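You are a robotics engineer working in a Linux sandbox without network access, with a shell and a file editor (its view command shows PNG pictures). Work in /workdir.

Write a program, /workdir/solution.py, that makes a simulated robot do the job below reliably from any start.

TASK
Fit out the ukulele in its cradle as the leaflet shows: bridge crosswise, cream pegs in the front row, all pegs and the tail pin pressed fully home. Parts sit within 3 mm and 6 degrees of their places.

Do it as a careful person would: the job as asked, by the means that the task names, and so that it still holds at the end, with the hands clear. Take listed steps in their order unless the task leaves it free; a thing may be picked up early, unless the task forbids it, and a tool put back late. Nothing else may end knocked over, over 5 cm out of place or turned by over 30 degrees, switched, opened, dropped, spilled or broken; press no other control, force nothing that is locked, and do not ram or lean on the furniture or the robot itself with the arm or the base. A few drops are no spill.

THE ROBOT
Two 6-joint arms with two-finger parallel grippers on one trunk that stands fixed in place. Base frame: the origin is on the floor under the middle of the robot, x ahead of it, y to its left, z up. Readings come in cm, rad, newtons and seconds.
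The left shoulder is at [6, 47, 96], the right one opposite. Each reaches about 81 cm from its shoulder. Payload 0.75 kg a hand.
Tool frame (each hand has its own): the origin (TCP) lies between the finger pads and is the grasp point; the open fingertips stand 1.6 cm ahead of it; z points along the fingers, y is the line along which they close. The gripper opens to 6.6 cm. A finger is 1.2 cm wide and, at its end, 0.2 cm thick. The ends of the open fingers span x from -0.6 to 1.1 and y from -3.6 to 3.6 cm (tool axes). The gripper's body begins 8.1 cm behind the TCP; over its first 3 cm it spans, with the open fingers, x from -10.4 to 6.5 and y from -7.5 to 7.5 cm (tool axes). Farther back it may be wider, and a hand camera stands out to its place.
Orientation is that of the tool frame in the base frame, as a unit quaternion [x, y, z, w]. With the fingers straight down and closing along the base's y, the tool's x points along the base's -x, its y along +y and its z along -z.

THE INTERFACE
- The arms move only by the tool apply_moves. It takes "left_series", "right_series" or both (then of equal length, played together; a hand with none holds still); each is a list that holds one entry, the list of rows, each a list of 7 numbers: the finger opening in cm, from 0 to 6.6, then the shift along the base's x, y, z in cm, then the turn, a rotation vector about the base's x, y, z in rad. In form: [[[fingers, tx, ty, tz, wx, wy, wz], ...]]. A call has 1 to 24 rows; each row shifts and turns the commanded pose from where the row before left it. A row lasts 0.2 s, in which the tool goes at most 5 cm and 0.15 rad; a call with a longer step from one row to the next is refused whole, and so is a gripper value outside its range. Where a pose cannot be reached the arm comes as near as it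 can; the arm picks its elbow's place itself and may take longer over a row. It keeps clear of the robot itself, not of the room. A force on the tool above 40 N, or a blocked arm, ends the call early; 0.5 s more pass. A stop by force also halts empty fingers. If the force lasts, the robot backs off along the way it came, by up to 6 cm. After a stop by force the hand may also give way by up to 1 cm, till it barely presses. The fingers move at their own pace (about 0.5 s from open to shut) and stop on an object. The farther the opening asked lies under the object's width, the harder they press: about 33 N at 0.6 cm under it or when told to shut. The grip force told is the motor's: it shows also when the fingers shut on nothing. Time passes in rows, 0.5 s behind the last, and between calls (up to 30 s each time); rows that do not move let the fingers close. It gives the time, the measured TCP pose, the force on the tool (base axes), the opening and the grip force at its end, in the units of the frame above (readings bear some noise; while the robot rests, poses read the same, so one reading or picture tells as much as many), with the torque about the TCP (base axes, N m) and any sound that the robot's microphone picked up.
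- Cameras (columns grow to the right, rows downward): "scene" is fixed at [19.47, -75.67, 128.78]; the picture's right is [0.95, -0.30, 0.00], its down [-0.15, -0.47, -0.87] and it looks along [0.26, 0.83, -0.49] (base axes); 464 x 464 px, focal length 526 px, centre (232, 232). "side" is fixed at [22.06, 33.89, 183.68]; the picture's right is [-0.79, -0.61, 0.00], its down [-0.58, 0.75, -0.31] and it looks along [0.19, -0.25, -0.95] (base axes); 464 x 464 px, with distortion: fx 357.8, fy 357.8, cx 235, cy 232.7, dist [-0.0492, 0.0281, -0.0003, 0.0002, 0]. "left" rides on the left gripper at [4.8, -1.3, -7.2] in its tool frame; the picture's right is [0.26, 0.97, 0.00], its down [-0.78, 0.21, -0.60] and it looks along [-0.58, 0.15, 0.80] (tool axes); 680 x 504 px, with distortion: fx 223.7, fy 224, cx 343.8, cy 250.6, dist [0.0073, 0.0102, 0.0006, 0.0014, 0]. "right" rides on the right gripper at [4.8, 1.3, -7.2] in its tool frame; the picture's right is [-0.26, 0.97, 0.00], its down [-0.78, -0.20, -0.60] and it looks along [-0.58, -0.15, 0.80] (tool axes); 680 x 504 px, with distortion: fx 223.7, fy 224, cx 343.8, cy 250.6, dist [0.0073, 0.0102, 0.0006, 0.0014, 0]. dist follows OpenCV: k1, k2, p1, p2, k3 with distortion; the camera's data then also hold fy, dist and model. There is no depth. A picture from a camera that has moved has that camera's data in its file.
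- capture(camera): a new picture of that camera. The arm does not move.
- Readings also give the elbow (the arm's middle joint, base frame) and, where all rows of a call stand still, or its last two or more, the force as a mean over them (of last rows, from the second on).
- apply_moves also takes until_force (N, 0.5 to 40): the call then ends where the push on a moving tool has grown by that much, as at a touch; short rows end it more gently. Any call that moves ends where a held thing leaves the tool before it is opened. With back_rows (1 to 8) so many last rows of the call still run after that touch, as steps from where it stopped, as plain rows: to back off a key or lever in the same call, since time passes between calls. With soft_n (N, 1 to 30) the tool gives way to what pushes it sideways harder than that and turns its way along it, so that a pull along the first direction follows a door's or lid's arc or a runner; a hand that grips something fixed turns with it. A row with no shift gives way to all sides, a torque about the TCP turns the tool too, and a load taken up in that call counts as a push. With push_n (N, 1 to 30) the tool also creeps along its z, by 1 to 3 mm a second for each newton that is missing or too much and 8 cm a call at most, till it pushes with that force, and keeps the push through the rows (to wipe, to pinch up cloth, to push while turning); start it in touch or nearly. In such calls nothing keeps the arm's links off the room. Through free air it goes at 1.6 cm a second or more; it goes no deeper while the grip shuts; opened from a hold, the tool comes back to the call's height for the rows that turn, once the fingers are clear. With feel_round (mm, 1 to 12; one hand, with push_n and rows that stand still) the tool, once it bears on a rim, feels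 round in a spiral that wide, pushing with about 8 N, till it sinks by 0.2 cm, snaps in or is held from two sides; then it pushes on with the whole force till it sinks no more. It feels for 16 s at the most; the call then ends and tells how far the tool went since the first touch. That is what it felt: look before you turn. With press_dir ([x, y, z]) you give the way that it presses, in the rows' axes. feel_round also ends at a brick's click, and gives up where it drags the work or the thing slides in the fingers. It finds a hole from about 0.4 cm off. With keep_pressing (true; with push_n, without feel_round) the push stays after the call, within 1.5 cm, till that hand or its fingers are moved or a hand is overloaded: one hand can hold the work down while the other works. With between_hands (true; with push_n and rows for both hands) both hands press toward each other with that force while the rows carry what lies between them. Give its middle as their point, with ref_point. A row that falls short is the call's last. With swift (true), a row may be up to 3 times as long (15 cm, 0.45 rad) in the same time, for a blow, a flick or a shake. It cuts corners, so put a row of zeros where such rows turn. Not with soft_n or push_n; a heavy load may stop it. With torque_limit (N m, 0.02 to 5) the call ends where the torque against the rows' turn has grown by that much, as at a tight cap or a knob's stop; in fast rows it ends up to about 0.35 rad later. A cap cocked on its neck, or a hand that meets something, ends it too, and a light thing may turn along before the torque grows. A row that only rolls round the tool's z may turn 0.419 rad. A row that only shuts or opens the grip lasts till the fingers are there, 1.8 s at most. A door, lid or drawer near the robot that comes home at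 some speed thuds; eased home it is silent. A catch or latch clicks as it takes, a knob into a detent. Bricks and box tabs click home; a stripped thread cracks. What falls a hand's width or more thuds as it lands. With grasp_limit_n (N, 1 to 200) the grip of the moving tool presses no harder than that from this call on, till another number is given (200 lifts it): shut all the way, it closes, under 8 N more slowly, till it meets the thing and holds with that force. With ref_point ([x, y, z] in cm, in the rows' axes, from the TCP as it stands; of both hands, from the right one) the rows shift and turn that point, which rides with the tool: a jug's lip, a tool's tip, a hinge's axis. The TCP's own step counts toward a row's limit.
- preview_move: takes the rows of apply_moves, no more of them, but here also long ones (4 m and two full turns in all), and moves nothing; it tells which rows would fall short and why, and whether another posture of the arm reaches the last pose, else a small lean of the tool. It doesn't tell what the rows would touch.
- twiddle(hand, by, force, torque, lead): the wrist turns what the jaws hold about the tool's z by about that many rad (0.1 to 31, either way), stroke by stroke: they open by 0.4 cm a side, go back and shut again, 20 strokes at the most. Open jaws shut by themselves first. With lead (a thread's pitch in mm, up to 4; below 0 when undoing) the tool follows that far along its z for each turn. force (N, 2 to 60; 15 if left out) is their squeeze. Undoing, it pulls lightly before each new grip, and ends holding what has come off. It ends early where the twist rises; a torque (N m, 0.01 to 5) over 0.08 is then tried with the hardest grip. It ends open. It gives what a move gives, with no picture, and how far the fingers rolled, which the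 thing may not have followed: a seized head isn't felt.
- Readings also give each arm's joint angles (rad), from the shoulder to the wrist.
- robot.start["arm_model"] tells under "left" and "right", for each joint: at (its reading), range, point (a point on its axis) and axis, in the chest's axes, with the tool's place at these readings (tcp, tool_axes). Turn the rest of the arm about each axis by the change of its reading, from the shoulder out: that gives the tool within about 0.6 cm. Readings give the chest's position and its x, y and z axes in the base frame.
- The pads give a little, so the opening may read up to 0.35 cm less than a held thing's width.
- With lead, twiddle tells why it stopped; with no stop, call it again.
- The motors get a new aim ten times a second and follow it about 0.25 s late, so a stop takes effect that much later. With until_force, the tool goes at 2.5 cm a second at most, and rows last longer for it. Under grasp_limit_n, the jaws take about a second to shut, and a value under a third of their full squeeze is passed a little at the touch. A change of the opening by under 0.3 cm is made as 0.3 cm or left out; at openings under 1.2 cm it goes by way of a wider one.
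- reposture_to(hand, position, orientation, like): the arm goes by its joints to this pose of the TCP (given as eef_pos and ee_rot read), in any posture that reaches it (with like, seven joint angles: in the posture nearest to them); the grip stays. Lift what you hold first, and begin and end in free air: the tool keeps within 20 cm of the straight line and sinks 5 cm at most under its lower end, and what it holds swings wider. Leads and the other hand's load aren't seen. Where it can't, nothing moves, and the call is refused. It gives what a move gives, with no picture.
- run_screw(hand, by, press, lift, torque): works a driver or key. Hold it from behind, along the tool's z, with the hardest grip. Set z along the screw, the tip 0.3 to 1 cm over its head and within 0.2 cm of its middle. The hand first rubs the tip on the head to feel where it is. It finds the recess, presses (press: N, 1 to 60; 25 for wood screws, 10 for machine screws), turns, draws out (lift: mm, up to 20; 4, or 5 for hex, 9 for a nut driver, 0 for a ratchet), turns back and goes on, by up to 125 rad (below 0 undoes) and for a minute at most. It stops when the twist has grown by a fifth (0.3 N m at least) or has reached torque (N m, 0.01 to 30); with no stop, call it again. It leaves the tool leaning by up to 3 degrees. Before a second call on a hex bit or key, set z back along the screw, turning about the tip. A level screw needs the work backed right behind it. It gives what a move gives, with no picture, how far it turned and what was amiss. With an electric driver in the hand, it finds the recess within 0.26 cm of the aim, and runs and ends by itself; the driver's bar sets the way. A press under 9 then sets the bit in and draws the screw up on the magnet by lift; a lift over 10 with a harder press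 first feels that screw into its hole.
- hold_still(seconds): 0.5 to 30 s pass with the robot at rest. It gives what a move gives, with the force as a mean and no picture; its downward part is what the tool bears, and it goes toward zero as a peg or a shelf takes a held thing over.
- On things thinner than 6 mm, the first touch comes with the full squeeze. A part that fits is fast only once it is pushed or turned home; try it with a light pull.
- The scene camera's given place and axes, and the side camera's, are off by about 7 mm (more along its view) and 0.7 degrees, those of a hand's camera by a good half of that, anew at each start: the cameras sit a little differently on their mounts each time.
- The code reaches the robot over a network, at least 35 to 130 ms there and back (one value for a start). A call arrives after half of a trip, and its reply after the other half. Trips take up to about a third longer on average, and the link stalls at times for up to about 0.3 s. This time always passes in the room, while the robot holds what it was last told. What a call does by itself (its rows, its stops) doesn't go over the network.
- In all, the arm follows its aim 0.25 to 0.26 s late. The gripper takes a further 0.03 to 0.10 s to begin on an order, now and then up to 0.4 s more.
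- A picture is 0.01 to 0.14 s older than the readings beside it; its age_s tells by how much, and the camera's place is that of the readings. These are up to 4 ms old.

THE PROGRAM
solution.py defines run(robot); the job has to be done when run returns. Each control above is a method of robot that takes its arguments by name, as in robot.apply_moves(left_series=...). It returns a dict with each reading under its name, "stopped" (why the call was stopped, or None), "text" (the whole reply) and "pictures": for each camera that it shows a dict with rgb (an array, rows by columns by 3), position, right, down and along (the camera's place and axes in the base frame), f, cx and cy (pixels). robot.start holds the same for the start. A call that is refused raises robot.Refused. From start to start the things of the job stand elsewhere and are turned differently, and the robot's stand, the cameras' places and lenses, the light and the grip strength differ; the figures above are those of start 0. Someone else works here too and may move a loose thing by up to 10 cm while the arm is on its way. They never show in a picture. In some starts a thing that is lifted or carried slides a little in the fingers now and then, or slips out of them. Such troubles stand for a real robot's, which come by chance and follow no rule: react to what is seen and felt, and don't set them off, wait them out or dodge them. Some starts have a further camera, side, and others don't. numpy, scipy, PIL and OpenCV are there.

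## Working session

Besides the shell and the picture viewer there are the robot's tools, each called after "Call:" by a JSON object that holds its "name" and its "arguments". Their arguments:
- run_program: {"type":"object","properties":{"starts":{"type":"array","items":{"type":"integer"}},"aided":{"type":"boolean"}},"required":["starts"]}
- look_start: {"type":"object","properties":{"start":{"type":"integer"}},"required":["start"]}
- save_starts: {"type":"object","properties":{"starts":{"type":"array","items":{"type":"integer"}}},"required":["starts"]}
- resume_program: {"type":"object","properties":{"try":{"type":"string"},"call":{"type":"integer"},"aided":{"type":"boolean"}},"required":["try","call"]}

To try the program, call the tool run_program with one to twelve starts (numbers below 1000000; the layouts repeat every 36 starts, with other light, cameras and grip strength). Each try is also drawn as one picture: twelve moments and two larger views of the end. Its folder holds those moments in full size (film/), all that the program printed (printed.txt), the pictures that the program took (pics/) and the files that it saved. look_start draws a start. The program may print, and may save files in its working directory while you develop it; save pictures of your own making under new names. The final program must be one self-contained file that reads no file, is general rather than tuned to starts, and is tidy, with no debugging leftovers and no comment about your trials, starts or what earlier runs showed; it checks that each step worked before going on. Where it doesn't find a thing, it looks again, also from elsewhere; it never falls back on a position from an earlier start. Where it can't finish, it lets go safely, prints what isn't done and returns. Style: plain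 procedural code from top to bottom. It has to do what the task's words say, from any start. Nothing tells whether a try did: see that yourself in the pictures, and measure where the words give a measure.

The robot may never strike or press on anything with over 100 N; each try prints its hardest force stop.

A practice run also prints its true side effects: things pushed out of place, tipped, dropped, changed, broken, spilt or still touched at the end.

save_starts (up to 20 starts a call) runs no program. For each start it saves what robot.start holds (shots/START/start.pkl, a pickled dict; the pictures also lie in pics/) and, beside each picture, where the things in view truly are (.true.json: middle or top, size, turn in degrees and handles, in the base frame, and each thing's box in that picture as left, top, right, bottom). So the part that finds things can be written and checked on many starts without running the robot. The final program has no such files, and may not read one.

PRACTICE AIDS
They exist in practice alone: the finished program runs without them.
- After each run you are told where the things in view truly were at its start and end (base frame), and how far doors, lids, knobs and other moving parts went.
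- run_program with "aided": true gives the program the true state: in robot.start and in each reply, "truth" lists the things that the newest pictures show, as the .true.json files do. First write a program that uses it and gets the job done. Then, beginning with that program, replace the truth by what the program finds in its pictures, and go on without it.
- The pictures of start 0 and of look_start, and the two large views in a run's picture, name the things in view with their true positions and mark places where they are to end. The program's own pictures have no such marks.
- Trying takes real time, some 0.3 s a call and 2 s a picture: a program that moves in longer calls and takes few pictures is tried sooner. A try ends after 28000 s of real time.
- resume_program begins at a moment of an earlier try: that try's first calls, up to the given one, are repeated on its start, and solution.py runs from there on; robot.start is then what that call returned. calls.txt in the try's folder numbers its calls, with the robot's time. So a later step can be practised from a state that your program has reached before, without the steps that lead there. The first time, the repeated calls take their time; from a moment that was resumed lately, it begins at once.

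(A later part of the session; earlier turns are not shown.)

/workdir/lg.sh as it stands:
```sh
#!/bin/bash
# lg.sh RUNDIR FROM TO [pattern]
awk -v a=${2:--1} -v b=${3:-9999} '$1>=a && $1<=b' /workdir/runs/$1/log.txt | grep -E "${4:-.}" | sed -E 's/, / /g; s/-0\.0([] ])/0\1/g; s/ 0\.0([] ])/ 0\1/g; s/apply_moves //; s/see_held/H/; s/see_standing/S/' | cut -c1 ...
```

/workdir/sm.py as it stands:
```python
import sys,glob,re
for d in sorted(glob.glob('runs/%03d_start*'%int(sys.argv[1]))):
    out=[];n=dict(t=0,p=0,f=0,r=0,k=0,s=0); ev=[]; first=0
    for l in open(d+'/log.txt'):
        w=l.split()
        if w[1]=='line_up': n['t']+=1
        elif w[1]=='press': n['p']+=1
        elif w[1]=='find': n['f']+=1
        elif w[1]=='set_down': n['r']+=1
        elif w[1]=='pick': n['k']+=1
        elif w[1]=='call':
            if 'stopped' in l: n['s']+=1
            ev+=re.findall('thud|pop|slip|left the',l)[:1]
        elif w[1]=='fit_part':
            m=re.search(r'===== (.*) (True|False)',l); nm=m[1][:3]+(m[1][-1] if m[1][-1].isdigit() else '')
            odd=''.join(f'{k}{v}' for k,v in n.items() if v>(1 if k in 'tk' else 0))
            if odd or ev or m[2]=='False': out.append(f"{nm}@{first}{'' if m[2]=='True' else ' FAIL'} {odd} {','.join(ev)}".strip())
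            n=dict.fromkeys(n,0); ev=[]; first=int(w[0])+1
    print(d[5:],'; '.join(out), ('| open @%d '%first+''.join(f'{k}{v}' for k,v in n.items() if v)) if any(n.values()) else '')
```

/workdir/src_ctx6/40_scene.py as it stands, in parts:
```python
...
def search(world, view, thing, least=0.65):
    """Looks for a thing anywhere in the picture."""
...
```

Call:
{"name": "run_program", "arguments": {"starts": [1,2,4,6,7,9,10,11]}}

```text
start 1: the program ran to its end; ended at 2388 s after 1697 calls; force stops 1, the hardest at 40 N; side effects: none; picture: runs/019_start1/film.png
truly, at the start (base frame, cm): round soundboard middle [65.4, 49.2, 74.9], turned 21.0 degrees; cream bone saddle middle [44.0, 43.5, 75.4], turned -90.0 degrees; black string nut middle [38.1, 28.9, 74.9], turned -16.0 degrees; dark fretboard middle [44.1, 11.0, 75.1], turned -86.0 degrees; shell medallion middle [54.6, 41.8, 74.7], turned 31.0 degrees; shell medallion middle [48.2, 48.1, 74.7], turned -58.0 degrees; cream tuning peg middle [42.0, -15.5, 76.3], turned -90.0 degrees; cream tuning peg middle [42.0, -20.5, 76.3], turned -90.0 degrees; cream tuning peg middle [42.0, -25.5, 76.3], turned -90.0 degrees; cream tuning peg middle [42.0, -30.5, 76.3], turned -90.0 degrees; black tuning peg middle [47.5, -15.5, 76.3], turned -90.0 degrees; black tuning peg middle [47.5, -20.5, 76.3], turned -90.0 degrees; black tuning peg middle [47.5, -25.5, 76.3], turned -90.0 degrees; black tuning peg middle [47.5, -30.5, 76.3], turned -90.0 degrees; brass tail pin middle [44.7, -35.5, 76.0], turned -90.0 degrees; ukulele body middle [61.0, 4.3, 76.9], turned -90.0 degrees
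truly, at the end (base frame, cm): round soundboard middle [61.2, 22.4, 78.1], turned 90.0 degrees; cream bone saddle middle [44.0, 43.5, 75.4], turned -90.0 degrees; black string nut middle [61.0, -9.4, 78.1], turned -90.0 degrees; dark fretboard middle [61.1, 1.4, 78.2], turned -90.0 degrees; shell medallion middle [58.5, 13.9, 77.9], turned -43.0 degrees; shell medallion middle [63.9, 13.9, 77.9], turned -164.0 degrees; cream tuning peg middle [58.6, -13.1, 78.4], turned -151.0 degrees; cream tuning peg middle [58.6, -16.1, 78.4], turned -135.0 degrees; cream tuning peg middle [58.6, -19.1, 78.4], turned -120.0 degrees; cream tuning peg middle [58.5, -22.1, 78.4], turned -16.0 degrees; black tuning peg middle [63.2, -13.1, 78.4], turned -162.0 degrees; black tuning peg middle [63.2, -16.1, 78.4], turned -45.0 degrees; black tuning peg middle [63.2, -19.1, 78.4], turned -121.0 degrees; black tuning peg middle [63.2, -22.2, 78.4], turned -15.0 degrees; brass tail pin middle [61.2, 30.7, 78.0], turned 52.0 degrees
Not done: saddle
313 looks 1697 calls 2388 s; wall 2412

start 2: the program ran to its end; ended at 1420 s after 1039 calls; force stops 4, the hardest at 40 N; side effects: none; picture: runs/019_start2/film.png
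truly, at the start (base frame, cm): round soundboard middle [56.2, 44.7, 74.9], turned -178.0 degrees; cream bone saddle middle [44.0, 43.5, 75.4], turned -90.0 degrees; black string nut middle [45.6, 32.1, 74.9], turned 87.0 degrees; dark fretboard middle [41.1, 3.0, 75.1], turned -93.0 degrees; shell medallion middle [41.7, 27.1, 74.7], turned -163.0 degrees; shell medallion middle [45.4, 52.0, 74.7], turned -44.0 degrees; cream tuning peg middle [42.0, -15.5, 76.3], turned -90.0 degrees; cream tuning peg middle [42.0, -20.5, 76.3], turned -90.0 degrees; cream tuning peg middle [42.0, -25.5, 76.3], turned -90.0 degrees; cream tuning peg middle [42.0, -30.5, 76.3], turned -90.0 degrees; black tuning peg middle [47.5, -15.5, 76.3], turned -90.0 degrees; black tuning peg middle [47.5, -20.5, 76.3], turned -90.0 degrees; black tuning peg middle [47.5, -25.5, 76.3], turned -90.0 degrees; black tuning peg middle [47.5, -30.5, 76.3], turned -90.0 degrees; brass tail pin middle [44.7, -35.5, 76.0], turned -90.0 degrees; ukulele body middle [61.0, 4.3, 76.9], turned -90.0 degrees
truly, at the end (base frame, cm): round soundboard middle [61.1, 22.4, 78.1], turned -90.0 degrees; cream bone saddle middle [61.1, 22.4, 79.2], turned -90.0 degrees; black string nut middle [60.9, -9.4, 78.1], turned 89.0 degrees; dark fretboard middle [61.0, 1.3, 78.2], turned -91.0 degrees; shell medallion middle [63.8, 13.9, 77.9], turned 119.0 degrees; shell medallion middle [58.4, 14.0, 77.9], turned -152.0 degrees; cream tuning peg middle [58.5, -13.0, 78.4], turned -154.0 degrees; cream tuning peg middle [58.5, -16.1, 78.4], turned -133.0 degrees; cream tuning peg middle [58.5, -19.0, 78.4], turned -94.0 degrees; cream tuning peg middle [58.5, -22.1, 78.4], turned -165.0 degrees; black tuning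 peg middle [63.2, -13.1, 78.4], turned -45.0 degrees; black tuning peg middle [63.1, -16.1, 78.4], turned -45.0 degrees; black tuning peg middle [63.1, -19.1, 78.4], turned -25.0 degrees; black tuning peg middle [63.0, -22.1, 78.4], turned -121.0 degrees; brass tail pin middle [61.2, 30.8, 78.0], turned -61.0 degrees
The ukulele is fitted out.
193 looks 1039 calls 1420 s; wall 1531

start 4: the program ran to its end; ended at 1164 s after 764 calls; force stops 0; side effects: none; picture: runs/019_start4/film.png
truly, at the start (base frame, cm): round soundboard middle [49.4, 32.3, 74.9], turned -75.0 degrees; cream bone saddle middle [39.0, 28.5, 75.4], turned -90.0 degrees; black string nut middle [43.3, 17.4, 74.9], turned 60.0 degrees; dark fretboard middle [39.0, -4.3, 75.1], turned -96.0 degrees; shell medallion middle [65.7, 28.5, 74.7], turned -8.0 degrees; shell medallion middle [42.2, 10.2, 74.7], turned -74.0 degrees; cream tuning peg middle [37.0, -30.5, 76.3], turned -90.0 degrees; cream tuning peg middle [37.0, -35.5, 76.3], turned -90.0 degrees; cream tuning peg middle [37.0, -40.5, 76.3], turned -90.0 degrees; cream tuning peg middle [37.0, -45.5, 76.3], turned -90.0 degrees; black tuning peg middle [42.5, -30.5, 76.3], turned -90.0 degrees; black tuning peg middle [42.5, -35.5, 76.3], turned -90.0 degrees; black tuning peg middle [42.5, -40.5, 76.3], turned -90.0 degrees; black tuning peg middle [42.5, -45.5, 76.3], turned -90.0 degrees; brass tail pin middle [39.7, -50.5, 76.0], turned -90.0 degrees; ukulele body middle [56.0, -10.7, 76.9], turned -90.0 degrees
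truly, at the end (base frame, cm): round soundboard middle [56.2, 7.4, 78.1], turned 90.0 degrees; cream bone saddle middle [56.2, 7.4, 79.2], turned 90.0 degrees; black string nut middle [56.0, -24.4, 78.1], turned -90.0 degrees; dark fretboard middle [56.0, -13.6, 78.2], turned -90.0 degrees; shell medallion middle [58.8, -1.1, 77.9], turned 15.0 degrees; shell medallion middle [53.5, -1.0, 77.9], turned -76.0 degrees; cream tuning peg middle [53.6, -28.0, 78.4], turned 149.0 degrees; cream tuning peg middle [53.6, -31.0, 78.4], turned 1.0 degrees; cream tuning peg middle [53.6, -34.0, 78.4], turned -136.0 degrees; cream tuning peg middle [53.5, -37.1, 78.4], turned 29.0 degrees; black tuning peg middle [58.2, -28.0, 78.4], turned -89.0 degrees; black tuning peg middle [58.2, -31.0, 78.4], turned -45.0 degrees; black tuning peg middle [58.2, -34.0, 78.4], turned 151.0 degrees; black tuning peg middle [58.1, -37.0, 78.4], turned -75.0 degrees; brass tail pin middle [56.2, 15.8, 78.0], turned -77.0 degrees
The ukulele is fitted out.
168 looks 764 calls 1164 s; wall 1292

start 6: the program ran to its end; ended at 1199 s after 775 calls; force stops 4, the hardest at 40 N; side effects: none; picture: runs/019_start6/film.png
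truly, at the start (base frame, cm): round soundboard middle [64.4, 32.7, 74.9], turned -106.0 degrees; cream bone saddle middle [39.0, 28.5, 75.4], turned -90.0 degrees; black string nut middle [44.2, -3.3, 74.9], turned -16.0 degrees; dark fretboard middle [37.8, -8.6, 75.2], turned -87.0 degrees; shell medallion middle [49.1, 26.3, 74.7], turned -125.0 degrees; shell medallion middle [39.6, -22.0, 74.7], turned -81.0 degrees; cream tuning peg middle [37.0, -30.5, 76.3], turned -90.0 degrees; cream tuning peg middle [37.0, -35.5, 76.3], turned -90.0 degrees; cream tuning peg middle [37.0, -40.5, 76.3], turned -90.0 degrees; cream tuning peg middle [37.0, -45.5, 76.3], turned -90.0 degrees; black tuning peg middle [42.5, -30.5, 76.3], turned -90.0 degrees; black tuning peg middle [42.5, -35.5, 76.3], turned -90.0 degrees; black tuning peg middle [42.5, -40.5, 76.3], turned -90.0 degrees; black tuning peg middle [42.5, -45.5, 76.3], turned -90.0 degrees; brass tail pin middle [39.7, -50.5, 76.0], turned -90.0 degrees; ukulele body middle [56.0, -10.7, 76.9], turned -90.0 degrees
truly, at the end (base frame, cm): round soundboard middle [56.2, 7.4, 78.1], turned -90.0 degrees; cream bone saddle middle [56.2, 7.3, 79.2], turned 90.0 degrees; black string nut middle [55.9, -24.4, 78.1], turned -91.0 degrees; dark fretboard middle [56.0, -13.6, 78.2], turned -91.0 degrees; shell medallion middle [58.8, -1.2, 77.9], turned -59.0 degrees; shell medallion middle [53.4, -1.0, 77.9], turned 15.0 degrees; cream tuning peg middle [53.6, -28.1, 78.4], turned 132.0 degrees; cream tuning peg middle [53.6, -31.1, 78.4], turned 15.0 degrees; cream tuning peg middle [53.5, -34.1, 78.4], turned 29.0 degrees; cream tuning peg middle [53.4, -37.1, 78.4], turned 15.0 degrees; black tuning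 peg middle [58.2, -28.1, 78.5], turned 149.0 degrees; black tuning peg middle [58.1, -31.1, 78.4], turned -93.0 degrees; black tuning peg middle [58.1, -34.1, 78.4], turned -119.0 degrees; black tuning peg middle [58.1, -37.1, 78.4], turned 29.0 degrees; brass tail pin middle [56.2, 15.7, 78.0], turned -63.0 degrees
The ukulele is fitted out.
188 looks 775 calls 1199 s; wall 1274

start 7: the program ran to its end; ended at 1043 s after 691 calls; force stops 0; side effects: none; picture: runs/019_start7/film.png
truly, at the start (base frame, cm): round soundboard middle [64.8, 31.1, 74.9], turned 120.0 degrees; cream bone saddle middle [39.0, 28.5, 75.4], turned -90.0 degrees; black string nut middle [34.5, 37.6, 74.9], turned 65.0 degrees; dark fretboard middle [41.4, -3.7, 75.0], turned -83.0 degrees; shell medallion middle [42.2, 40.0, 74.7], turned -56.0 degrees; shell medallion middle [40.0, 15.9, 74.7], turned -67.0 degrees; cream tuning peg middle [37.0, -30.5, 76.3], turned -90.0 degrees; cream tuning peg middle [37.0, -35.5, 76.3], turned -90.0 degrees; cream tuning peg middle [37.0, -40.5, 76.3], turned -90.0 degrees; cream tuning peg middle [37.0, -45.5, 76.3], turned -90.0 degrees; black tuning peg middle [42.5, -30.5, 76.3], turned -90.0 degrees; black tuning peg middle [42.5, -35.5, 76.3], turned -90.0 degrees; black tuning peg middle [42.5, -40.5, 76.3], turned -90.0 degrees; black tuning peg middle [42.5, -45.5, 76.3], turned -90.0 degrees; brass tail pin middle [39.7, -50.5, 76.0], turned -90.0 degrees; ukulele body middle [56.0, -10.7, 76.9], turned -90.0 degrees
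truly, at the end (base frame, cm): round soundboard middle [56.2, 7.4, 78.1], turned 91.0 degrees; cream bone saddle middle [56.2, 7.3, 79.2], turned 91.0 degrees; black string nut middle [56.0, -24.4, 78.1], turned -90.0 degrees; dark fretboard middle [56.1, -13.6, 78.2], turned -90.0 degrees; shell medallion middle [53.5, -1.1, 77.9], turned -1.0 degrees; shell medallion middle [58.8, -1.1, 77.9], turned -165.0 degrees; cream tuning peg middle [53.7, -28.1, 78.4], turned -76.0 degrees; cream tuning peg middle [53.7, -31.1, 78.4], turned -135.0 degrees; cream tuning peg middle [53.6, -34.1, 78.4], turned -136.0 degrees; cream tuning peg middle [53.6, -37.0, 78.4], turned 30.0 degrees; black tuning peg middle [58.3, -28.1, 78.4], turned -90.0 degrees; black tuning peg middle [58.3, -31.1, 78.4], turned -46.0 degrees; black tuning peg middle [58.2, -34.1, 78.4], turned -165.0 degrees; black tuning peg middle [58.2, -37.1, 78.4], turned 13.0 degrees; brass tail pin middle [56.2, 15.7, 78.0], turned 29.0 degrees
The ukulele is fitted out.
165 looks 691 calls 1043 s; wall 1113

start 9: the program ran to its end; ended at 1003 s after 663 calls; force stops 0; side effects: none; picture: runs/019_start9/film.png
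truly, at the start (base frame, cm): round soundboard middle [54.6, 35.7, 74.9], turned 128.0 degrees; cream bone saddle middle [39.0, 28.5, 75.4], turned -90.0 degrees; black string nut middle [32.0, 2.8, 74.9], turned 46.0 degrees; dark fretboard middle [41.2, -14.3, 75.1], turned -75.0 degrees; shell medallion middle [33.8, 21.1, 74.7], turned 8.0 degrees; shell medallion middle [32.1, -19.8, 74.7], turned 117.0 degrees; cream tuning peg middle [37.0, -30.5, 76.3], turned -90.0 degrees; cream tuning peg middle [37.0, -35.5, 76.3], turned -90.0 degrees; cream tuning peg middle [37.0, -40.5, 76.3], turned -90.0 degrees; cream tuning peg middle [37.0, -45.5, 76.3], turned -90.0 degrees; black tuning peg middle [42.5, -30.5, 76.3], turned -90.0 degrees; black tuning peg middle [42.5, -35.5, 76.3], turned -90.0 degrees; black tuning peg middle [42.5, -40.5, 76.3], turned -90.0 degrees; black tuning peg middle [42.5, -45.5, 76.3], turned -90.0 degrees; brass tail pin middle [39.7, -50.5, 76.0], turned -90.0 degrees; ukulele body middle [56.0, -10.7, 76.9], turned -90.0 degrees
truly, at the end (base frame, cm): round soundboard middle [55.9, 7.5, 78.1], turned 91.0 degrees; cream bone saddle middle [56.0, 7.5, 79.2], turned 91.0 degrees; black string nut middle [56.0, -24.2, 78.1], turned -90.0 degrees; dark fretboard middle [56.0, -13.5, 78.2], turned -90.0 degrees; shell medallion middle [53.3, -1.0, 77.9], turned -90.0 degrees; shell medallion middle [58.7, -0.9, 77.9], turned -149.0 degrees; cream tuning peg middle [53.7, -27.9, 78.4], turned 153.0 degrees; cream tuning peg middle [53.7, -30.9, 78.4], turned -137.0 degrees; cream tuning peg middle [53.7, -33.9, 78.4], turned -135.0 degrees; cream tuning peg middle [53.7, -36.9, 78.4], turned 31.0 degrees; black tuning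 peg middle [58.3, -27.9, 78.4], turned -87.0 degrees; black tuning peg middle [58.3, -30.9, 78.4], turned -1.0 degrees; black tuning peg middle [58.3, -33.9, 78.4], turned -120.0 degrees; black tuning peg middle [58.3, -37.0, 78.4], turned -2.0 degrees; brass tail pin middle [55.9, 15.9, 78.0], turned -68.0 degrees
The ukulele is fitted out.
160 looks 663 calls 1003 s; wall 1067

start 10: the program ran to its end; ended at 1349 s after 876 calls; force stops 0; side effects: none; picture: runs/019_start10/film.png
truly, at the start (base frame, cm): round soundboard middle [55.0, 38.2, 74.9], turned 159.0 degrees; cream bone saddle middle [39.0, 28.5, 75.4], turned -90.0 degrees; black string nut middle [38.4, 38.6, 74.9], turned 161.0 degrees; dark fretboard middle [38.7, -8.9, 75.2], turned -96.0 degrees; shell medallion middle [60.6, 22.3, 74.7], turned -90.0 degrees; shell medallion middle [48.5, 24.6, 74.7], turned 148.0 degrees; cream tuning peg middle [37.0, -30.5, 76.3], turned -90.0 degrees; cream tuning peg middle [37.0, -35.5, 76.3], turned -90.0 degrees; cream tuning peg middle [37.0, -40.5, 76.3], turned -90.0 degrees; cream tuning peg middle [37.0, -45.5, 76.3], turned -90.0 degrees; black tuning peg middle [42.5, -30.5, 76.3], turned -90.0 degrees; black tuning peg middle [42.5, -35.5, 76.3], turned -90.0 degrees; black tuning peg middle [42.5, -40.5, 76.3], turned -90.0 degrees; black tuning peg middle [42.5, -45.5, 76.3], turned -90.0 degrees; brass tail pin middle [39.7, -50.5, 76.0], turned -90.0 degrees; ukulele body middle [56.0, -10.7, 76.9], turned -90.0 degrees
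truly, at the end (base frame, cm): round soundboard middle [56.1, 7.5, 78.1], turned 92.0 degrees; cream bone saddle middle [56.1, 7.5, 79.2], turned 92.0 degrees; black string nut middle [55.9, -24.4, 78.1], turned -91.0 degrees; dark fretboard middle [56.0, -13.7, 78.2], turned -90.0 degrees; shell medallion middle [53.4, -1.1, 77.9], turned -60.0 degrees; shell medallion middle [58.8, -1.2, 77.9], turned -151.0 degrees; cream tuning peg middle [53.6, -28.1, 78.4], turned -76.0 degrees; cream tuning peg middle [53.5, -31.1, 78.4], turned 27.0 degrees; cream tuning peg middle [53.5, -34.1, 78.4], turned -167.0 degrees; cream tuning peg middle [53.5, -37.1, 78.4], turned 28.0 degrees; black tuning peg middle [58.2, -28.1, 78.3], turned -90.0 degrees; black tuning peg middle [58.1, -31.1, 78.4], turned -1.0 degrees; black tuning peg middle [58.1, -34.1, 78.4], turned -91.0 degrees; black tuning peg middle [58.1, -37.2, 78.4], turned -15.0 degrees; brass tail pin middle [56.2, 15.7, 78.0], turned -76.0 degrees
The ukulele is fitted out.
185 looks 876 calls 1349 s; wall 1404

start 11: the program ran to its end; ended at 1645 s after 930 calls; force stops 0; side effects: none; picture: runs/019_start11/film.png
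truly, at the start (base frame, cm): round soundboard middle [59.8, 34.7, 74.9], turned -180.0 degrees; cream bone saddle middle [39.0, 28.5, 75.4], turned -90.0 degrees; black string nut middle [44.0, 37.9, 74.9], turned 154.0 degrees; dark fretboard middle [37.7, -9.0, 75.2], turned -90.0 degrees; shell medallion middle [37.4, 15.5, 74.7], turned -98.0 degrees; shell medallion middle [43.5, 2.1, 74.7], turned -137.0 degrees; cream tuning peg middle [37.0, -30.5, 76.3], turned -90.0 degrees; cream tuning peg middle [37.0, -35.5, 76.3], turned -90.0 degrees; cream tuning peg middle [37.0, -40.5, 76.3], turned -90.0 degrees; cream tuning peg middle [37.0, -45.5, 76.3], turned -90.0 degrees; black tuning peg middle [42.5, -30.5, 76.3], turned -90.0 degrees; black tuning peg middle [42.5, -35.5, 76.3], turned -90.0 degrees; black tuning peg middle [42.5, -40.5, 76.3], turned -90.0 degrees; black tuning peg middle [42.5, -45.5, 76.3], turned -90.0 degrees; brass tail pin middle [39.7, -50.5, 76.0], turned -90.0 degrees; ukulele body middle [56.0, -10.7, 76.9], turned -90.0 degrees
truly, at the end (base frame, cm): round soundboard middle [56.1, 7.4, 78.1], turned -88.0 degrees; cream bone saddle middle [56.2, 7.4, 79.2], turned 92.0 degrees; black string nut middle [55.9, -24.4, 78.4], turned -90.0 degrees; dark fretboard middle [56.0, -13.7, 78.2], turned -90.0 degrees; shell medallion middle [53.4, -1.1, 77.9], turned -13.0 degrees; shell medallion middle [58.8, -1.1, 77.9], turned -91.0 degrees; cream tuning peg middle [53.6, -28.1, 78.4], turned -75.0 degrees; cream tuning peg middle [53.6, -31.1, 78.4], turned 13.0 degrees; cream tuning peg middle [53.5, -34.1, 78.4], turned -109.0 degrees; cream tuning peg middle [53.4, -37.1, 78.4], turned 29.0 degrees; black tuning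 peg middle [58.2, -28.1, 78.4], turned -89.0 degrees; black tuning peg middle [58.1, -31.1, 78.4], turned -30.0 degrees; black tuning peg middle [58.1, -34.1, 78.4], turned -166.0 degrees; black tuning peg middle [58.1, -37.1, 78.4], turned -4.0 degrees; brass tail pin middle [34.4, -10.9, 75.6], turned -126.0 degrees
Not done: tail pin
249 looks 930 calls 1644 s; wall 1562
```

```bash
cd /workdir; python3 sm.py 19; W=150 ./lg.sh 019_start11 22 48 | grep -v sink
```

```text
019_start1 fre@15 t31p1f1r3k5; nut@127 t4p1r1k2; sad@151 FAIL f1; tai@181 p3f1r1k3s1 left the; med2@217 t3; bla1@228 p1s1; bla3@247 p1; bla4@258 p1; cre1@269 p1; cre2@280 p2; cre4@302 p1 
019_start10 nut@21 p1f1r1k3; sad@41 t2p1; tai@53 r1k2; med1@68 t8f1r1k2; bla1@109 p1; bla3@128 p1; cre1@147 p1; cre4@174 p1 
019_start11 nut@21 p1r1k2; sad@38 t2p3k2; tai@61 FAIL f3r1k4; med1@160 t2; bla1@176 p1; cre1@211 p1; cre3@230 p1 
019_start2 nut@21 t11p1f1r2k4s1; sad@71 p1; tai@81 p1r1k2; bla3@130 p4s3; cre3@174 p1 
019_start4 sou@0 f1k2s1 left the; nut@25 p1r1k2; sad@42 p1; tai@53 t6p1r1k2; med1@81 t2r1k2 
019_start6 nut@21 p1; sad@31 t2p1; tai@43 p2r1k2; med1@64 f7k8; med2@92 t2r1k2s4; bla3@129 t2p1; cre2@158 p1; cre4@177 p1 
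019_start7 nut@23 p1f1r1k2; sad@45 p1; tai@55 p1r1k2; med2@80 t2; bla3@106 p1; bla4@117 t2; cre1@127 p1; cre2@138 p1 
019_start9 nut@23 t2p1; sad@35 p1; tai@45 p3r1k2; bla3@100 p1; cre1@119 p1; cre2@130 p1; cre4@149 p1 
22 S True [43.95 37.61 74.07] uku 0.00/0 nut 0.81/51 nut 0.81/51
23 S True [43.95 37.61 74.07] nut 0.50/19 nut 0.61/22 nut 0.69/52
24 H -12.03 +62.29 h -1.25 -1.23 r +0.2 -0.2 +64.0 F [5 -2 -8] w 0.69 [0.4 0.01 2.55] uku 0.00/0 nut 0.82/40
24 pick nut True left cost 0.73 w 0.8 tilt 10.0 True
25 H -17.84 +28.85 h -1.81 -1.80 r +0.2 0 +45.5 F [2 -3 5] w 0.69 [0.39 0.02 2.56] uku 0.48/125 nut 0.77/36 nut 0.78/36
26 H -17.80 +28.67 h -2.69 -2.67 r +0.2 -0.2 +44.8 F [-1 1 -1] w 0.69 [0.39 0.02 2.57] uku 0.48/114 nut 0.72/34 nut 0.77/36
27 set_down True [38.0 4.0 74.07] [38.01 4.05 74.12] 1.92 uku 0.48/135 nut 0.77/54 nut 0.77/54
28 S True [38.05 4.05 74.11] uku 0.84/166 nut 0.89/59 nut 0.89/59
29 S True [38.05 4.05 74.08] uku 0.73/145 nut 0.87/65 nut 0.87/65
30 H -17.51 +28.80 h -0.64 -0.53 r -3.9 -0.5 +45.3 F [5 8 -8] w 0.69 [0.61 -0.01 3.08] uku 0.81/143 nut 0.77/40 nut 0.75/39
30 pick nut True right cost 0.61 w 0.8 tilt 11.05 False
31 H +0.19 -0.11 h +2.01 +2.32 r -4.9 +3.8 +0.4 F [4 3 7] w 0.69 [0.6 -0.01 3.1] uku 0.95/419 nut 0.87/45
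32 H -0.19 +0.06 h +0.83 +1.12 r -3.9 +3.7 +0.5 F [14 8 -6] w 0.69 [0.59 -0.01 3.12] uku 0.98/429 nut 0.96/50
32 line_up 4 -0.19 +0.06 h +0.83 +1.12 r -3.9 +3.7 +0.5
33 H -0.14 -0.03 h -0.72 -0.09 r -4.5 +9.1 +0.2 F [-14 -8 8] w 0.69 [0.71 -0.05 3.13] uku 0.95/424 nut 0.62/18 nut 0.97/31
33 enter ----- nut True 14
33 push_in 0 -0.14 -0.03 h -0.72 -0.09 r -4.5 +9.1 +0.2
34 inspect nut True proud 0.28 -0.02 -0.06 h -0.66 -0.32 r +0.7 +5.3 +1.9 uku 0.95/416 nut 0.75/27 nut 1.00/35
36 press 6
37 inspect nut True proud 0.17 -0.00 +0.00 h -0.44 -0.43 r 0 -0.1 0 uku 0.90/410 nut 0.92/34
37 fit_part ===== nut True 76 calls; now 171 t 295.0 cpu 34.44 wall 286.46
38 S True [38.68 28.17 74.57] uku 0.00/0 blo 0.77/189 sad 0.71/29
39 S True [38.69 28.17 74.57] uku 0.00/0 blo 0.74/234 sad 0.60/28
40 H -16.67 +21.49 h -2.36 -1.58 r +2.4 +9.9 -1.5 F [11 -6 -9] w 0.33 [1.23 0.03 2.36] sou 0.00/0 sad 0.44/21 sad 0.67/35
40 pick saddle True left cost 2.14 w 0.4 tilt 36.67 False
41 H -0.91 +0.81 h +0.35 +0.60 r +12.1 -2.1 +1.3 F [-16 21 2] w 0.33 [1.36 0.02 2.19] uku 0.95/1095 sou 0.90/181 sad 0.84/46
42 H -0.36 +0.02 h +0.61 +0.97 r +6.2 +4.0 -0.3 F [0 0 -5] w 0.33 [1.38 0.02 2.15] uku 0.95/1052 sou 0.93/221 sad 0.82/46
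42 line_up 5 -0.36 +0.02 h +0.61 +0.97 r +6.2 +4.0 -0.3
43 H -0.24 +0.10 h -0.68 -0.18 r +7.6 +5.9 +0.3 F [-2 2 7] w 0.33 [1.48 0.08 2.05] sou 0.80/164 sad 0.45/14 sad 0.77/23
43 enter ----- saddle True 15
43 push_in 0 -0.24 +0.10 h -0.68 -0.18 r +7.6 +5.9 +0.3
44 inspect saddle True proud 0.25 -0.01 +0.02 h -0.43 -0.35 r -1.5 +0.9 -0.4 sou 0.82/219 sad 0.69/33 sad 0.86/38
46 press 6
47 inspect saddle True proud -0.11 -0.07 -0.07 h -1.02 -0.71 r +4.8 +3.8 +3.6 sou 0.67/200 sad 0.42/20 sad 0.91/39
```

```bash
cd /workdir && cat > pk.py <<'EOF'
import sys,glob,re
kind=sys.argv[1]
for d in sorted(sum((glob.glob('runs/%03d_start*'%int(r)) for r in sys.argv[2:]),[])):
    cur=None; out=[]; lastH=''
    for l in open(d+'/log.txt'):
        w=l.split()
        if w[1]=='pick':
            cur=kind in l and l.strip().endswith('False') and ' True ' in l
            if cur: m=re.search(r'(left|right) cost (\S+) w (\S+) tilt (\S+)',l); out.append('@%s %s c%.0f w%s t%.0f:'%(w[0],m[1][0],float(m[2]),m[3],float(m[4]))); n=0
        elif cur and w[1]=='line_up': n+=1
        elif cur and w[1]=='see_held': lastH=' '.join(w[2:11])
        elif cur and w[1]=='enter': out.append('%d %s [%s]'%(n,w[-2][0],lastH))
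    print(d[5:],' '.join(out))
EOF
python3 pk.py nut 18 19; python3 pk.py saddle 18 19
```

```text
018_start0 @31 r c4 w0.8 t36: 1 T [+0.13 +0.04 h -0.34 -0.06 r -3.2 +3.9 -0.2]
018_start29 @35 r c1 w0.8 t11: 1 T [-0.20 -0.05 h -0.71 -0.06 r -5.3 +9.2 +0.3]
018_start5 @30 r c1 w0.8 t16: 1 T [+0.14 +0.03 h -0.47 -0.22 r -3.7 +3.1 +0.1]
018_start8 @42 r c4 w0.8 t41: 5 T [-0.07 -0.03 h -0.47 -0.18 r -1.3 +4.3 -1.4]
019_start1 @136 r c4 w0.8 t41: 4 T [+0.08 +0.03 h -0.50 -0.19 r -2.2 +4.4 -0.1]
019_start10 @33 r c1 w0.8 t16: 1 T [+0.04 +0.01 h -0.53 -0.26 r -3.9 +3.6 -0.0]
019_start11 @30 r c1 w0.8 t11: 1 T [-0.14 -0.03 h -0.72 -0.09 r -4.5 +9.1 +0.2]
019_start2 @30 r c3 w0.8 t36: 10 F [+0.42 +0.55 h +0.80 +0.97 r -2.1 +2.1 +0.5] @63 r c9 w0.8 t36: 1 T [+0.17 -0.01 h -0.52 -0.08 r -4.9 +6.0 +0.4]
019_start4 @34 r c1 w0.8 t16: 1 T [+0.08 -0.02 h -0.67 -0.27 r -4.4 +5.3 +0.2]
019_start6 @23 r c1 w0.8 t11: 1 T [+0.07 +0.02 h -0.60 -0.33 r -3.3 +3.6 +0.2]
019_start7 @37 r c1 w0.8 t16: 1 T [+0.08 +0.00 h -0.54 -0.27 r -3.5 +3.4 +0.1]
019_start9 @25 r c0 w0.8 t1: 2 T [-0.03 +0.00 h -0.60 -0.12 r -4.8 +6.6 -0.0]
018_start0 @41 l c2 w0.4 t12: 2 T [+0.09 -0.08 h -0.59 -0.33 r +4.9 +3.0 +0.3]
018_start29 @42 l c2 w4.4 t24: 1 T [+0.02 -0.06 h -0.66 -0.37 r +5.8 +3.3 +0.2]
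018_start5 @37 l c2 w0.4 t31: 2 T [+0.20 +0.08 h -0.72 -0.44 r +5.9 +3.1 -0.3]
018_start8 @60 l c2 w0.4 t12: 1 T [-0.02 -0.09 h -0.33 -0.10 r +5.9 +2.4 +0.5]
019_start1 
019_start10 @43 l c2 w0.4 t31: 2 T [+0.11 -0.00 h -0.52 -0.32 r +5.3 +2.2 +0.1]
019_start11 @40 l c2 w0.4 t37: 1 T [-0.24 +0.10 h -0.68 -0.18 r +7.6 +5.9 +0.3] @53 l c4 w0.4 t32: 1 T [+0.03 +0.03 h -0.75 -0.41 r +5.9 +3.8 +0.0]
019_start2 @73 l c2 w4.4 t24: 1 T [-0.09 -0.05 h -0.72 -0.42 r +5.5 +3.4 +0.1]
019_start4 @44 l c2 w0.4 t31: 1 T [+0.24 +0.08 h -0.63 -0.39 r +6.6 +2.5 -0.6]
019_start6 @33 l c2 w0.4 t32: 2 T [-0.03 -0.02 h -0.60 -0.27 r +5.9 +3.7 -0.1]
019_start7 @47 l c2 w0.4 t31: 1 T [+0.18 +0.06 h -0.59 -0.34 r +5.9 +2.7 -0.1]
019_start9 @37 l c2 w0.4 t32: 1 T [+0.08 +0.01 h -0.74 -0.44 r +5.5 +3.4 +0.0]
```

```bash
cd /workdir && W=110 ./lg.sh 019_start11 32 33; W=130 ./lg.sh 019_start2 30 44 | grep -v "sink 0.1 " | head -50; python3 lv.py 019_start11 33 34 37 r=60 s=3 c=3 2>&1 | tail -2; head -12 lv.py
```

```text
32 H -0.19 +0.06 h +0.83 +1.12 r -3.9 +3.7 +0.5 F [14 8 -6] w 0.69 [0.59 -0.01 3.12] uku 0.98/429 nut 0.96/50
32 line_up 4 -0.19 +0.06 h +0.83 +1.12 r -3.9 +3.7 +0.5
32 sink 0.42 -0.35 -0.10 h +0.43 +0.74 r -4.1 +4.1 +0.1 [3 3 4]
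32 sink 0.21 -0.46 -0.22 h +0.06 +0.39 r -4.2 +4.5 +0.0 [-4 -2 4]
32 sink 0.2 -0.46 -0.19 h -0.07 +0.26 r -4.2 +4.5 +0.1 [-10 -4 7]
32 sink 0.2 -0.44 -0.18 h -0.07 +0.26 r -4.2 +4.4 -0.1 [-9 -4 7]
32 sink 0.1 -0.37 -0.16 h -0.08 +0.25 r -4.1 +4.3 -0.1 [-16 -7 7]
32 sink 0.1 -0.29 -0.08 h -0.17 +0.16 r -4.0 +4.3 -0.1 [-14 -7 5]
32 sink 0.2 -0.17 -0.01 h -0.32 -0.01 r -3.9 +4.1 0 [-12 -6 7]
32 sink 0.2 -0.06 +0.01 h -0.42 -0.13 r -3.8 +3.8 +0.1 [-9 -6 9]
32 sink 0.2 +0.01 -0.00 h -0.52 -0.23 r -3.9 +3.7 +0.1 [-14 -8 8]
33 H -0.14 -0.03 h -0.72 -0.09 r -4.5 +9.1 +0.2 F [-14 -8 8] w 0.69 [0.71 -0.05 3.13] uku 0.95/424 nut 0.62/18
33 enter ----- nut True 14
33 push_in 0 -0.14 -0.03 h -0.72 -0.09 r -4.5 +9.1 +0.2
30 H -12.02 +11.63 h -0.71 -0.58 r -3.0 -0.4 +85.7 F [16 14 -9] w 0.67 [1.31 -0.2 2.49] uku 0.71/87 nut 0.64/34 nut 0.74/49
30 pick nut True right cost 3.02 w 0.8 tilt 36.03 False
31 H +0.47 -0.39 h +1.56 +1.75 r -2.5 +2.6 -2.6 F [3 4 5] w 0.67 [1.3 -0.21 2.51] uku 0.92/355 nut 0.73/48 nut 0.81/47
32 H +0.04 -0.19 h +0.82 +1.12 r -4.1 +3.8 -0.2 F [12 8 -2] w 0.67 [1.28 -0.21 2.54] uku 0.91/419 nut 0.66/43 nut 0.83/39
32 line_up 5 +0.04 -0.19 h +0.82 +1.12 r -4.1 +3.8 -0.2
32 sink 0.41 -0.30 -0.23 h +0.08 +0.40 r -4.4 +4.2 -0.1 [-6 -7 5]
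32 sink 0.2 -0.31 -0.25 h +0.04 +0.37 r -4.4 +4.2 -0.1 [-14 -16 6]
32 sink 0.35 -0.30 -0.24 h +0.04 +0.35 r -4.4 +4.1 -0.2 [-4 -6 7]
32 sink 0.5 -0.29 -0.27 h +0.01 +0.33 r -4.8 +4.0 +0.2 [-9 -10 7]
32 sink 0.65 -0.28 -0.28 h +0.01 +0.33 r -4.8 +4.0 +0.2 [4 2 9]
32 sink 0.5 -0.28 -0.27 h +0.00 +0.31 r -4.6 +4.0 -0.1 [-11 -12 9]
32 sink 0.65 -0.27 -0.26 h -0.01 +0.30 r -4.5 +4.0 -0.2 [-8 -10 10]
32 sink 0.5 -0.19 -0.22 h +0.01 +0.31 r -4.0 +3.9 -0.5 [-2 -1 12]
32 sink 0.65 -0.14 -0.21 h -0.01 +0.29 r -3.6 +3.9 -0.6 [-10 -9 12]
32 sink 0.5 +0.02 -0.14 h -0.01 +0.26 r -3.2 +3.5 -0.8 [-3 -5 10]
32 sink 0.65 +0.09 -0.13 h -0.08 +0.19 r -3.1 +3.5 -0.4 [-8 -8 11]
32 sink 0.2 +0.21 -0.13 h -0.06 +0.19 r -2.5 +3.5 -0.9 [-4 -5 9]
33 H +0.54 -0.10 h +0.04 +0.24 r -0.8 +3.0 -1.5 F [-4 -9 7] w 0.67 [1.23 -0.21 2.5] uku 0.93/452 nut 0.43/28 nut 0.63/32
34 H -0.03 -0.21 h +0.75 +0.97 r -3.9 +2.6 +0.0 F [21 18 -8] w 0.67 [1.2 -0.22 2.58] uku 0.92/441 nut 0.69/45 nut 0.75/45
34 line_up 6 -0.03 -0.21 h +0.75 +0.97 r -3.9 +2.6 +0.0
34 sink 0.37 -0.19 -0.24 h +0.28 +0.52 r -4.3 +2.7 +0.3 [-6 -8 5]
34 sink 0.2 -0.42 -0.29 h +0.02 +0.29 r -4.3 +3.3 -0.1 [-14 -16 4]
34 sink 0.2 -0.39 -0.30 h +0.02 +0.29 r -4.3 +3.3 -0.1 [-12 -15 6]
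34 sink 0.35 -0.38 -0.29 h +0.01 +0.27 r -4.3 +3.1 -0.2 [-17 -18 7]
34 sink 0.5 -0.35 -0.27 h +0.00 +0.25 r -4.1 +3.0 -0.5 [-9 -11 9]
34 sink 0.65 -0.31 -0.24 h -0.00 +0.24 r -4.2 +2.9 -0.4 [-3 -5 9]
34 sink 0.5 -0.30 -0.25 h -0.01 +0.24 r -4.2 +3.0 -0.4 [-9 -11 8]
34 sink 0.65 -0.27 -0.24 h -0.01 +0.23 r -4.0 +2.9 -0.4 [-16 -15 12]
34 sink 0.5 -0.28 -0.23 h -0.02 +0.23 r -3.6 +3.1 -0.7 [-22 -20 11]
34 sink 0.65 -0.08 -0.21 h -0.02 +0.20 r -3.5 +2.7 -0.5 [-14 -14 12]
34 sink 0.5 -0.04 -0.19 h +0.00 +0.21 r -3.1 +2.7 -0.6 [-17 -18 12]
34 sink 0.65 +0.21 -0.17 h +0.01 +0.20 r -2.4 +2.5 -0.7 [-9 -10 10]
34 sink 0.5 +0.40 -0.17 h +0.02 +0.18 r -2.2 +2.1 -0.8 [-1 -4 9]
34 sink 0.65 +0.46 -0.15 h +0.02 +0.16 r -2.0 +1.9 -0.9 [-1 -4 10]
34 sink 0.5 +0.46 -0.17 h +0.01 +0.15 r -2.1 +1.8 -0.8 [-8 -12 9]
34 sink 0.65 +0.47 -0.16 h -0.00 +0.15 r -1.9 +2.0 -0.8 [-18 -21 10]
34 sink 0.5 +0.48 -0.16 h +0.01 +0.16 r -2.0 +2.0 -0.7 [-19 -23 9]
34 sink 0.65 +0.49 -0.16 h -0.00 +0.15 r -1.8 +2.1 -0.9 [-6 -12 10]
34 sink 0.5 +0.50 -0.16 h -0.00 +0.15 r -1.8 +2.0 -0.9 [-9 -16 9]
34 sink 0.65 +0.50 -0.15 h -0.01 +0.14 r -1.8 +2.0 -1.0 [-13 -21 10]
34 sink 0.5 +0.50 -0.15 h -0.00 +0.15 r -1.8 +2.0 -1.1 [-15 -23 9]
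34 sink 0.65 +0.51 -0.14 h -0.01 +0.14 r -1.8 +1.9 -1.3 [-4 -12 10]
34 sink 0.5 +0.51 -0.13 h -0.00 +0.14 r -1.8 +1.9 -1.3 [-7 -17 10]
34 sink 0.65 +0.50 -0.14 h -0.01 +0.13 r -1.8 +1.9 -1.3 [-10 -21 9]
34 sink 0.5 +0.49 -0.14 h -0.00 +0.14 r -1.9 +1.9 -1.4 [-10 -21 9]
34 sink 0.65 +0.48 -0.14 h -0.00 +0.14 r -2.0 +1.8 -1.3 [-12 -24 10]
34 sink 0.5 +0.46 -0.14 h -0.01 +0.14 r -2.0 +2.0 -1.5 [-11 -22 8]
34 sink 0.65 +0.45 -0.13 h -0.02 +0.13 r -1.9 +2.0 -1.6 [2 -11 10]
35 H +0.53 -0.11 h +0.03 +0.18 r -1.8 +2.0 -1.6 F [2 -11 10] w 0.67 [1.19 -0.21 2.58] uku 0.91/439 nut 0.64/41 nut 0.66/42
36 H -0.30 -0.24 h +0.21 +0.57 r -4.4 +4.7 -0.2 F [-17 -17 4] w 0.67 [1.2 -0.22 2.57] uku 0.92/458 nut 0.66/43 nut 0.85/44
      ~~~~~~~~~~^^^^^^^^^^^^^^^^^^^^^^^^^
KeyError: '3'
"""lv.py RUN looks... [r=radius px] [c=thing to centre on] [raw] [full]"""
from eng import *
def load(run,k):
    d=pickle.load(open(glob.glob(f'/workdir/runs/{int(run):03d}_*/look{k:03d}.pkl')[0] if '_' not in str(run) else f'/workdir/runs/{run}/look{k:03d}.pkl','rb'))
    d['picture']['rgb']=cv2.imdecode(d['picture']['rgb'],1); v=read_picture(d['picture']); v['pose']=d['cam']; v['fingers']=fingers_shape(d['width']); return d,v
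def kind(n): return n if n in KINDS else n[:-2]
def placed(d,key='after'): return [(KINDS[kind(n)]['form'],T) for n,T in d[key].items() if kind(n) in KINDS]
if __name__=='__main__':
    o=dict(a.split('=') for a in sys.argv[2:] if '=' in a); ims=[]; ks=[int(a) for a in sys.argv[2:] if a.isdigit()]
    for k in ks:
        d,v=load(sys.argv[1],k); A=d['after'][d['hand']]; r=int(o.get('r',45)); sc=1 if 'full' in sys.argv else max(2,int(240/r))
        im=draw(v,[] if 'raw' in sys.argv else placed(d)+[(v['fingers'],A)],sc=sc,gamma=float(o.get('g',0.8)))
```

```bash
cd /workdir && W=150 ./lg.sh 019_start2 22 30 | grep -v sink; python3 lv.py 019_start2 29 30 32 34 r=60 c=nut n=4 && cp v/a.png v/b.png && python3 lv.py 019_start11 32 33 34 37 r=60 c=nut n=4 && python3 -c "
import cv2,numpy as np
a,b=cv2.imread('v/b.png'),cv2.imread('v/a.png'); im=np.vstack([a,b]); cv2.imwrite('v/a.png',cv2.resize(im,None,fx=0.75,fy=0.75,interpolation=cv2.INTER_AREA)); print(im.shape)"
```

```text
22 S True [45.43 32.17 74.05] uku 0.62/272 nut 0.99/85 nut 0.99/85
23 S True [45.42 32.18 74.05] uku 0.56/111 nut 0.99/90 nut 0.99/90
24 H -15.78 +41.42 h -1.27 -1.19 r -2.6 +0.9 -2.9 F [-2 0 -11] w 3.48 [0.97 0 2.61] uku 0.55/128 nut 0.99/79
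24 pick nut True left cost 4.04 w 3.6 tilt 25.0 True
25 H -12.92 +11.53 h -1.76 -1.71 r +0.8 +0.1 -89.4 F [-2 3 5] w 3.48 [0.96 0 2.62] uku 0.45/91 nut 1.00/80
26 H -12.91 +11.22 h -2.68 -2.66 r +0.5 -0.1 -89.7 F [-18 21 5] w 3.48 [0.95 0 2.62] uku 0.41/72 nut 1.00/79
27 set_down True [48.0 2.0 74.04] [48.05 2.14 73.88] 2.87 uku 0.70/121 nut 1.00/81 nut 1.00/81
28 S True [48.04 2.15 73.93] uku 0.75/132 nut 0.81/76 nut 0.81/76
29 S True [48.04 2.15 73.9] uku 0.69/85 nut 0.74/63 nut 0.74/63
30 H -12.02 +11.63 h -0.71 -0.58 r -3.0 -0.4 +85.7 F [16 14 -9] w 0.67 [1.31 -0.2 2.49] uku 0.71/87 nut 0.64/34 nut 0.74/49
30 pick nut True right cost 3.02 w 0.8 tilt 36.03 False
(760, 1520, 3)
```

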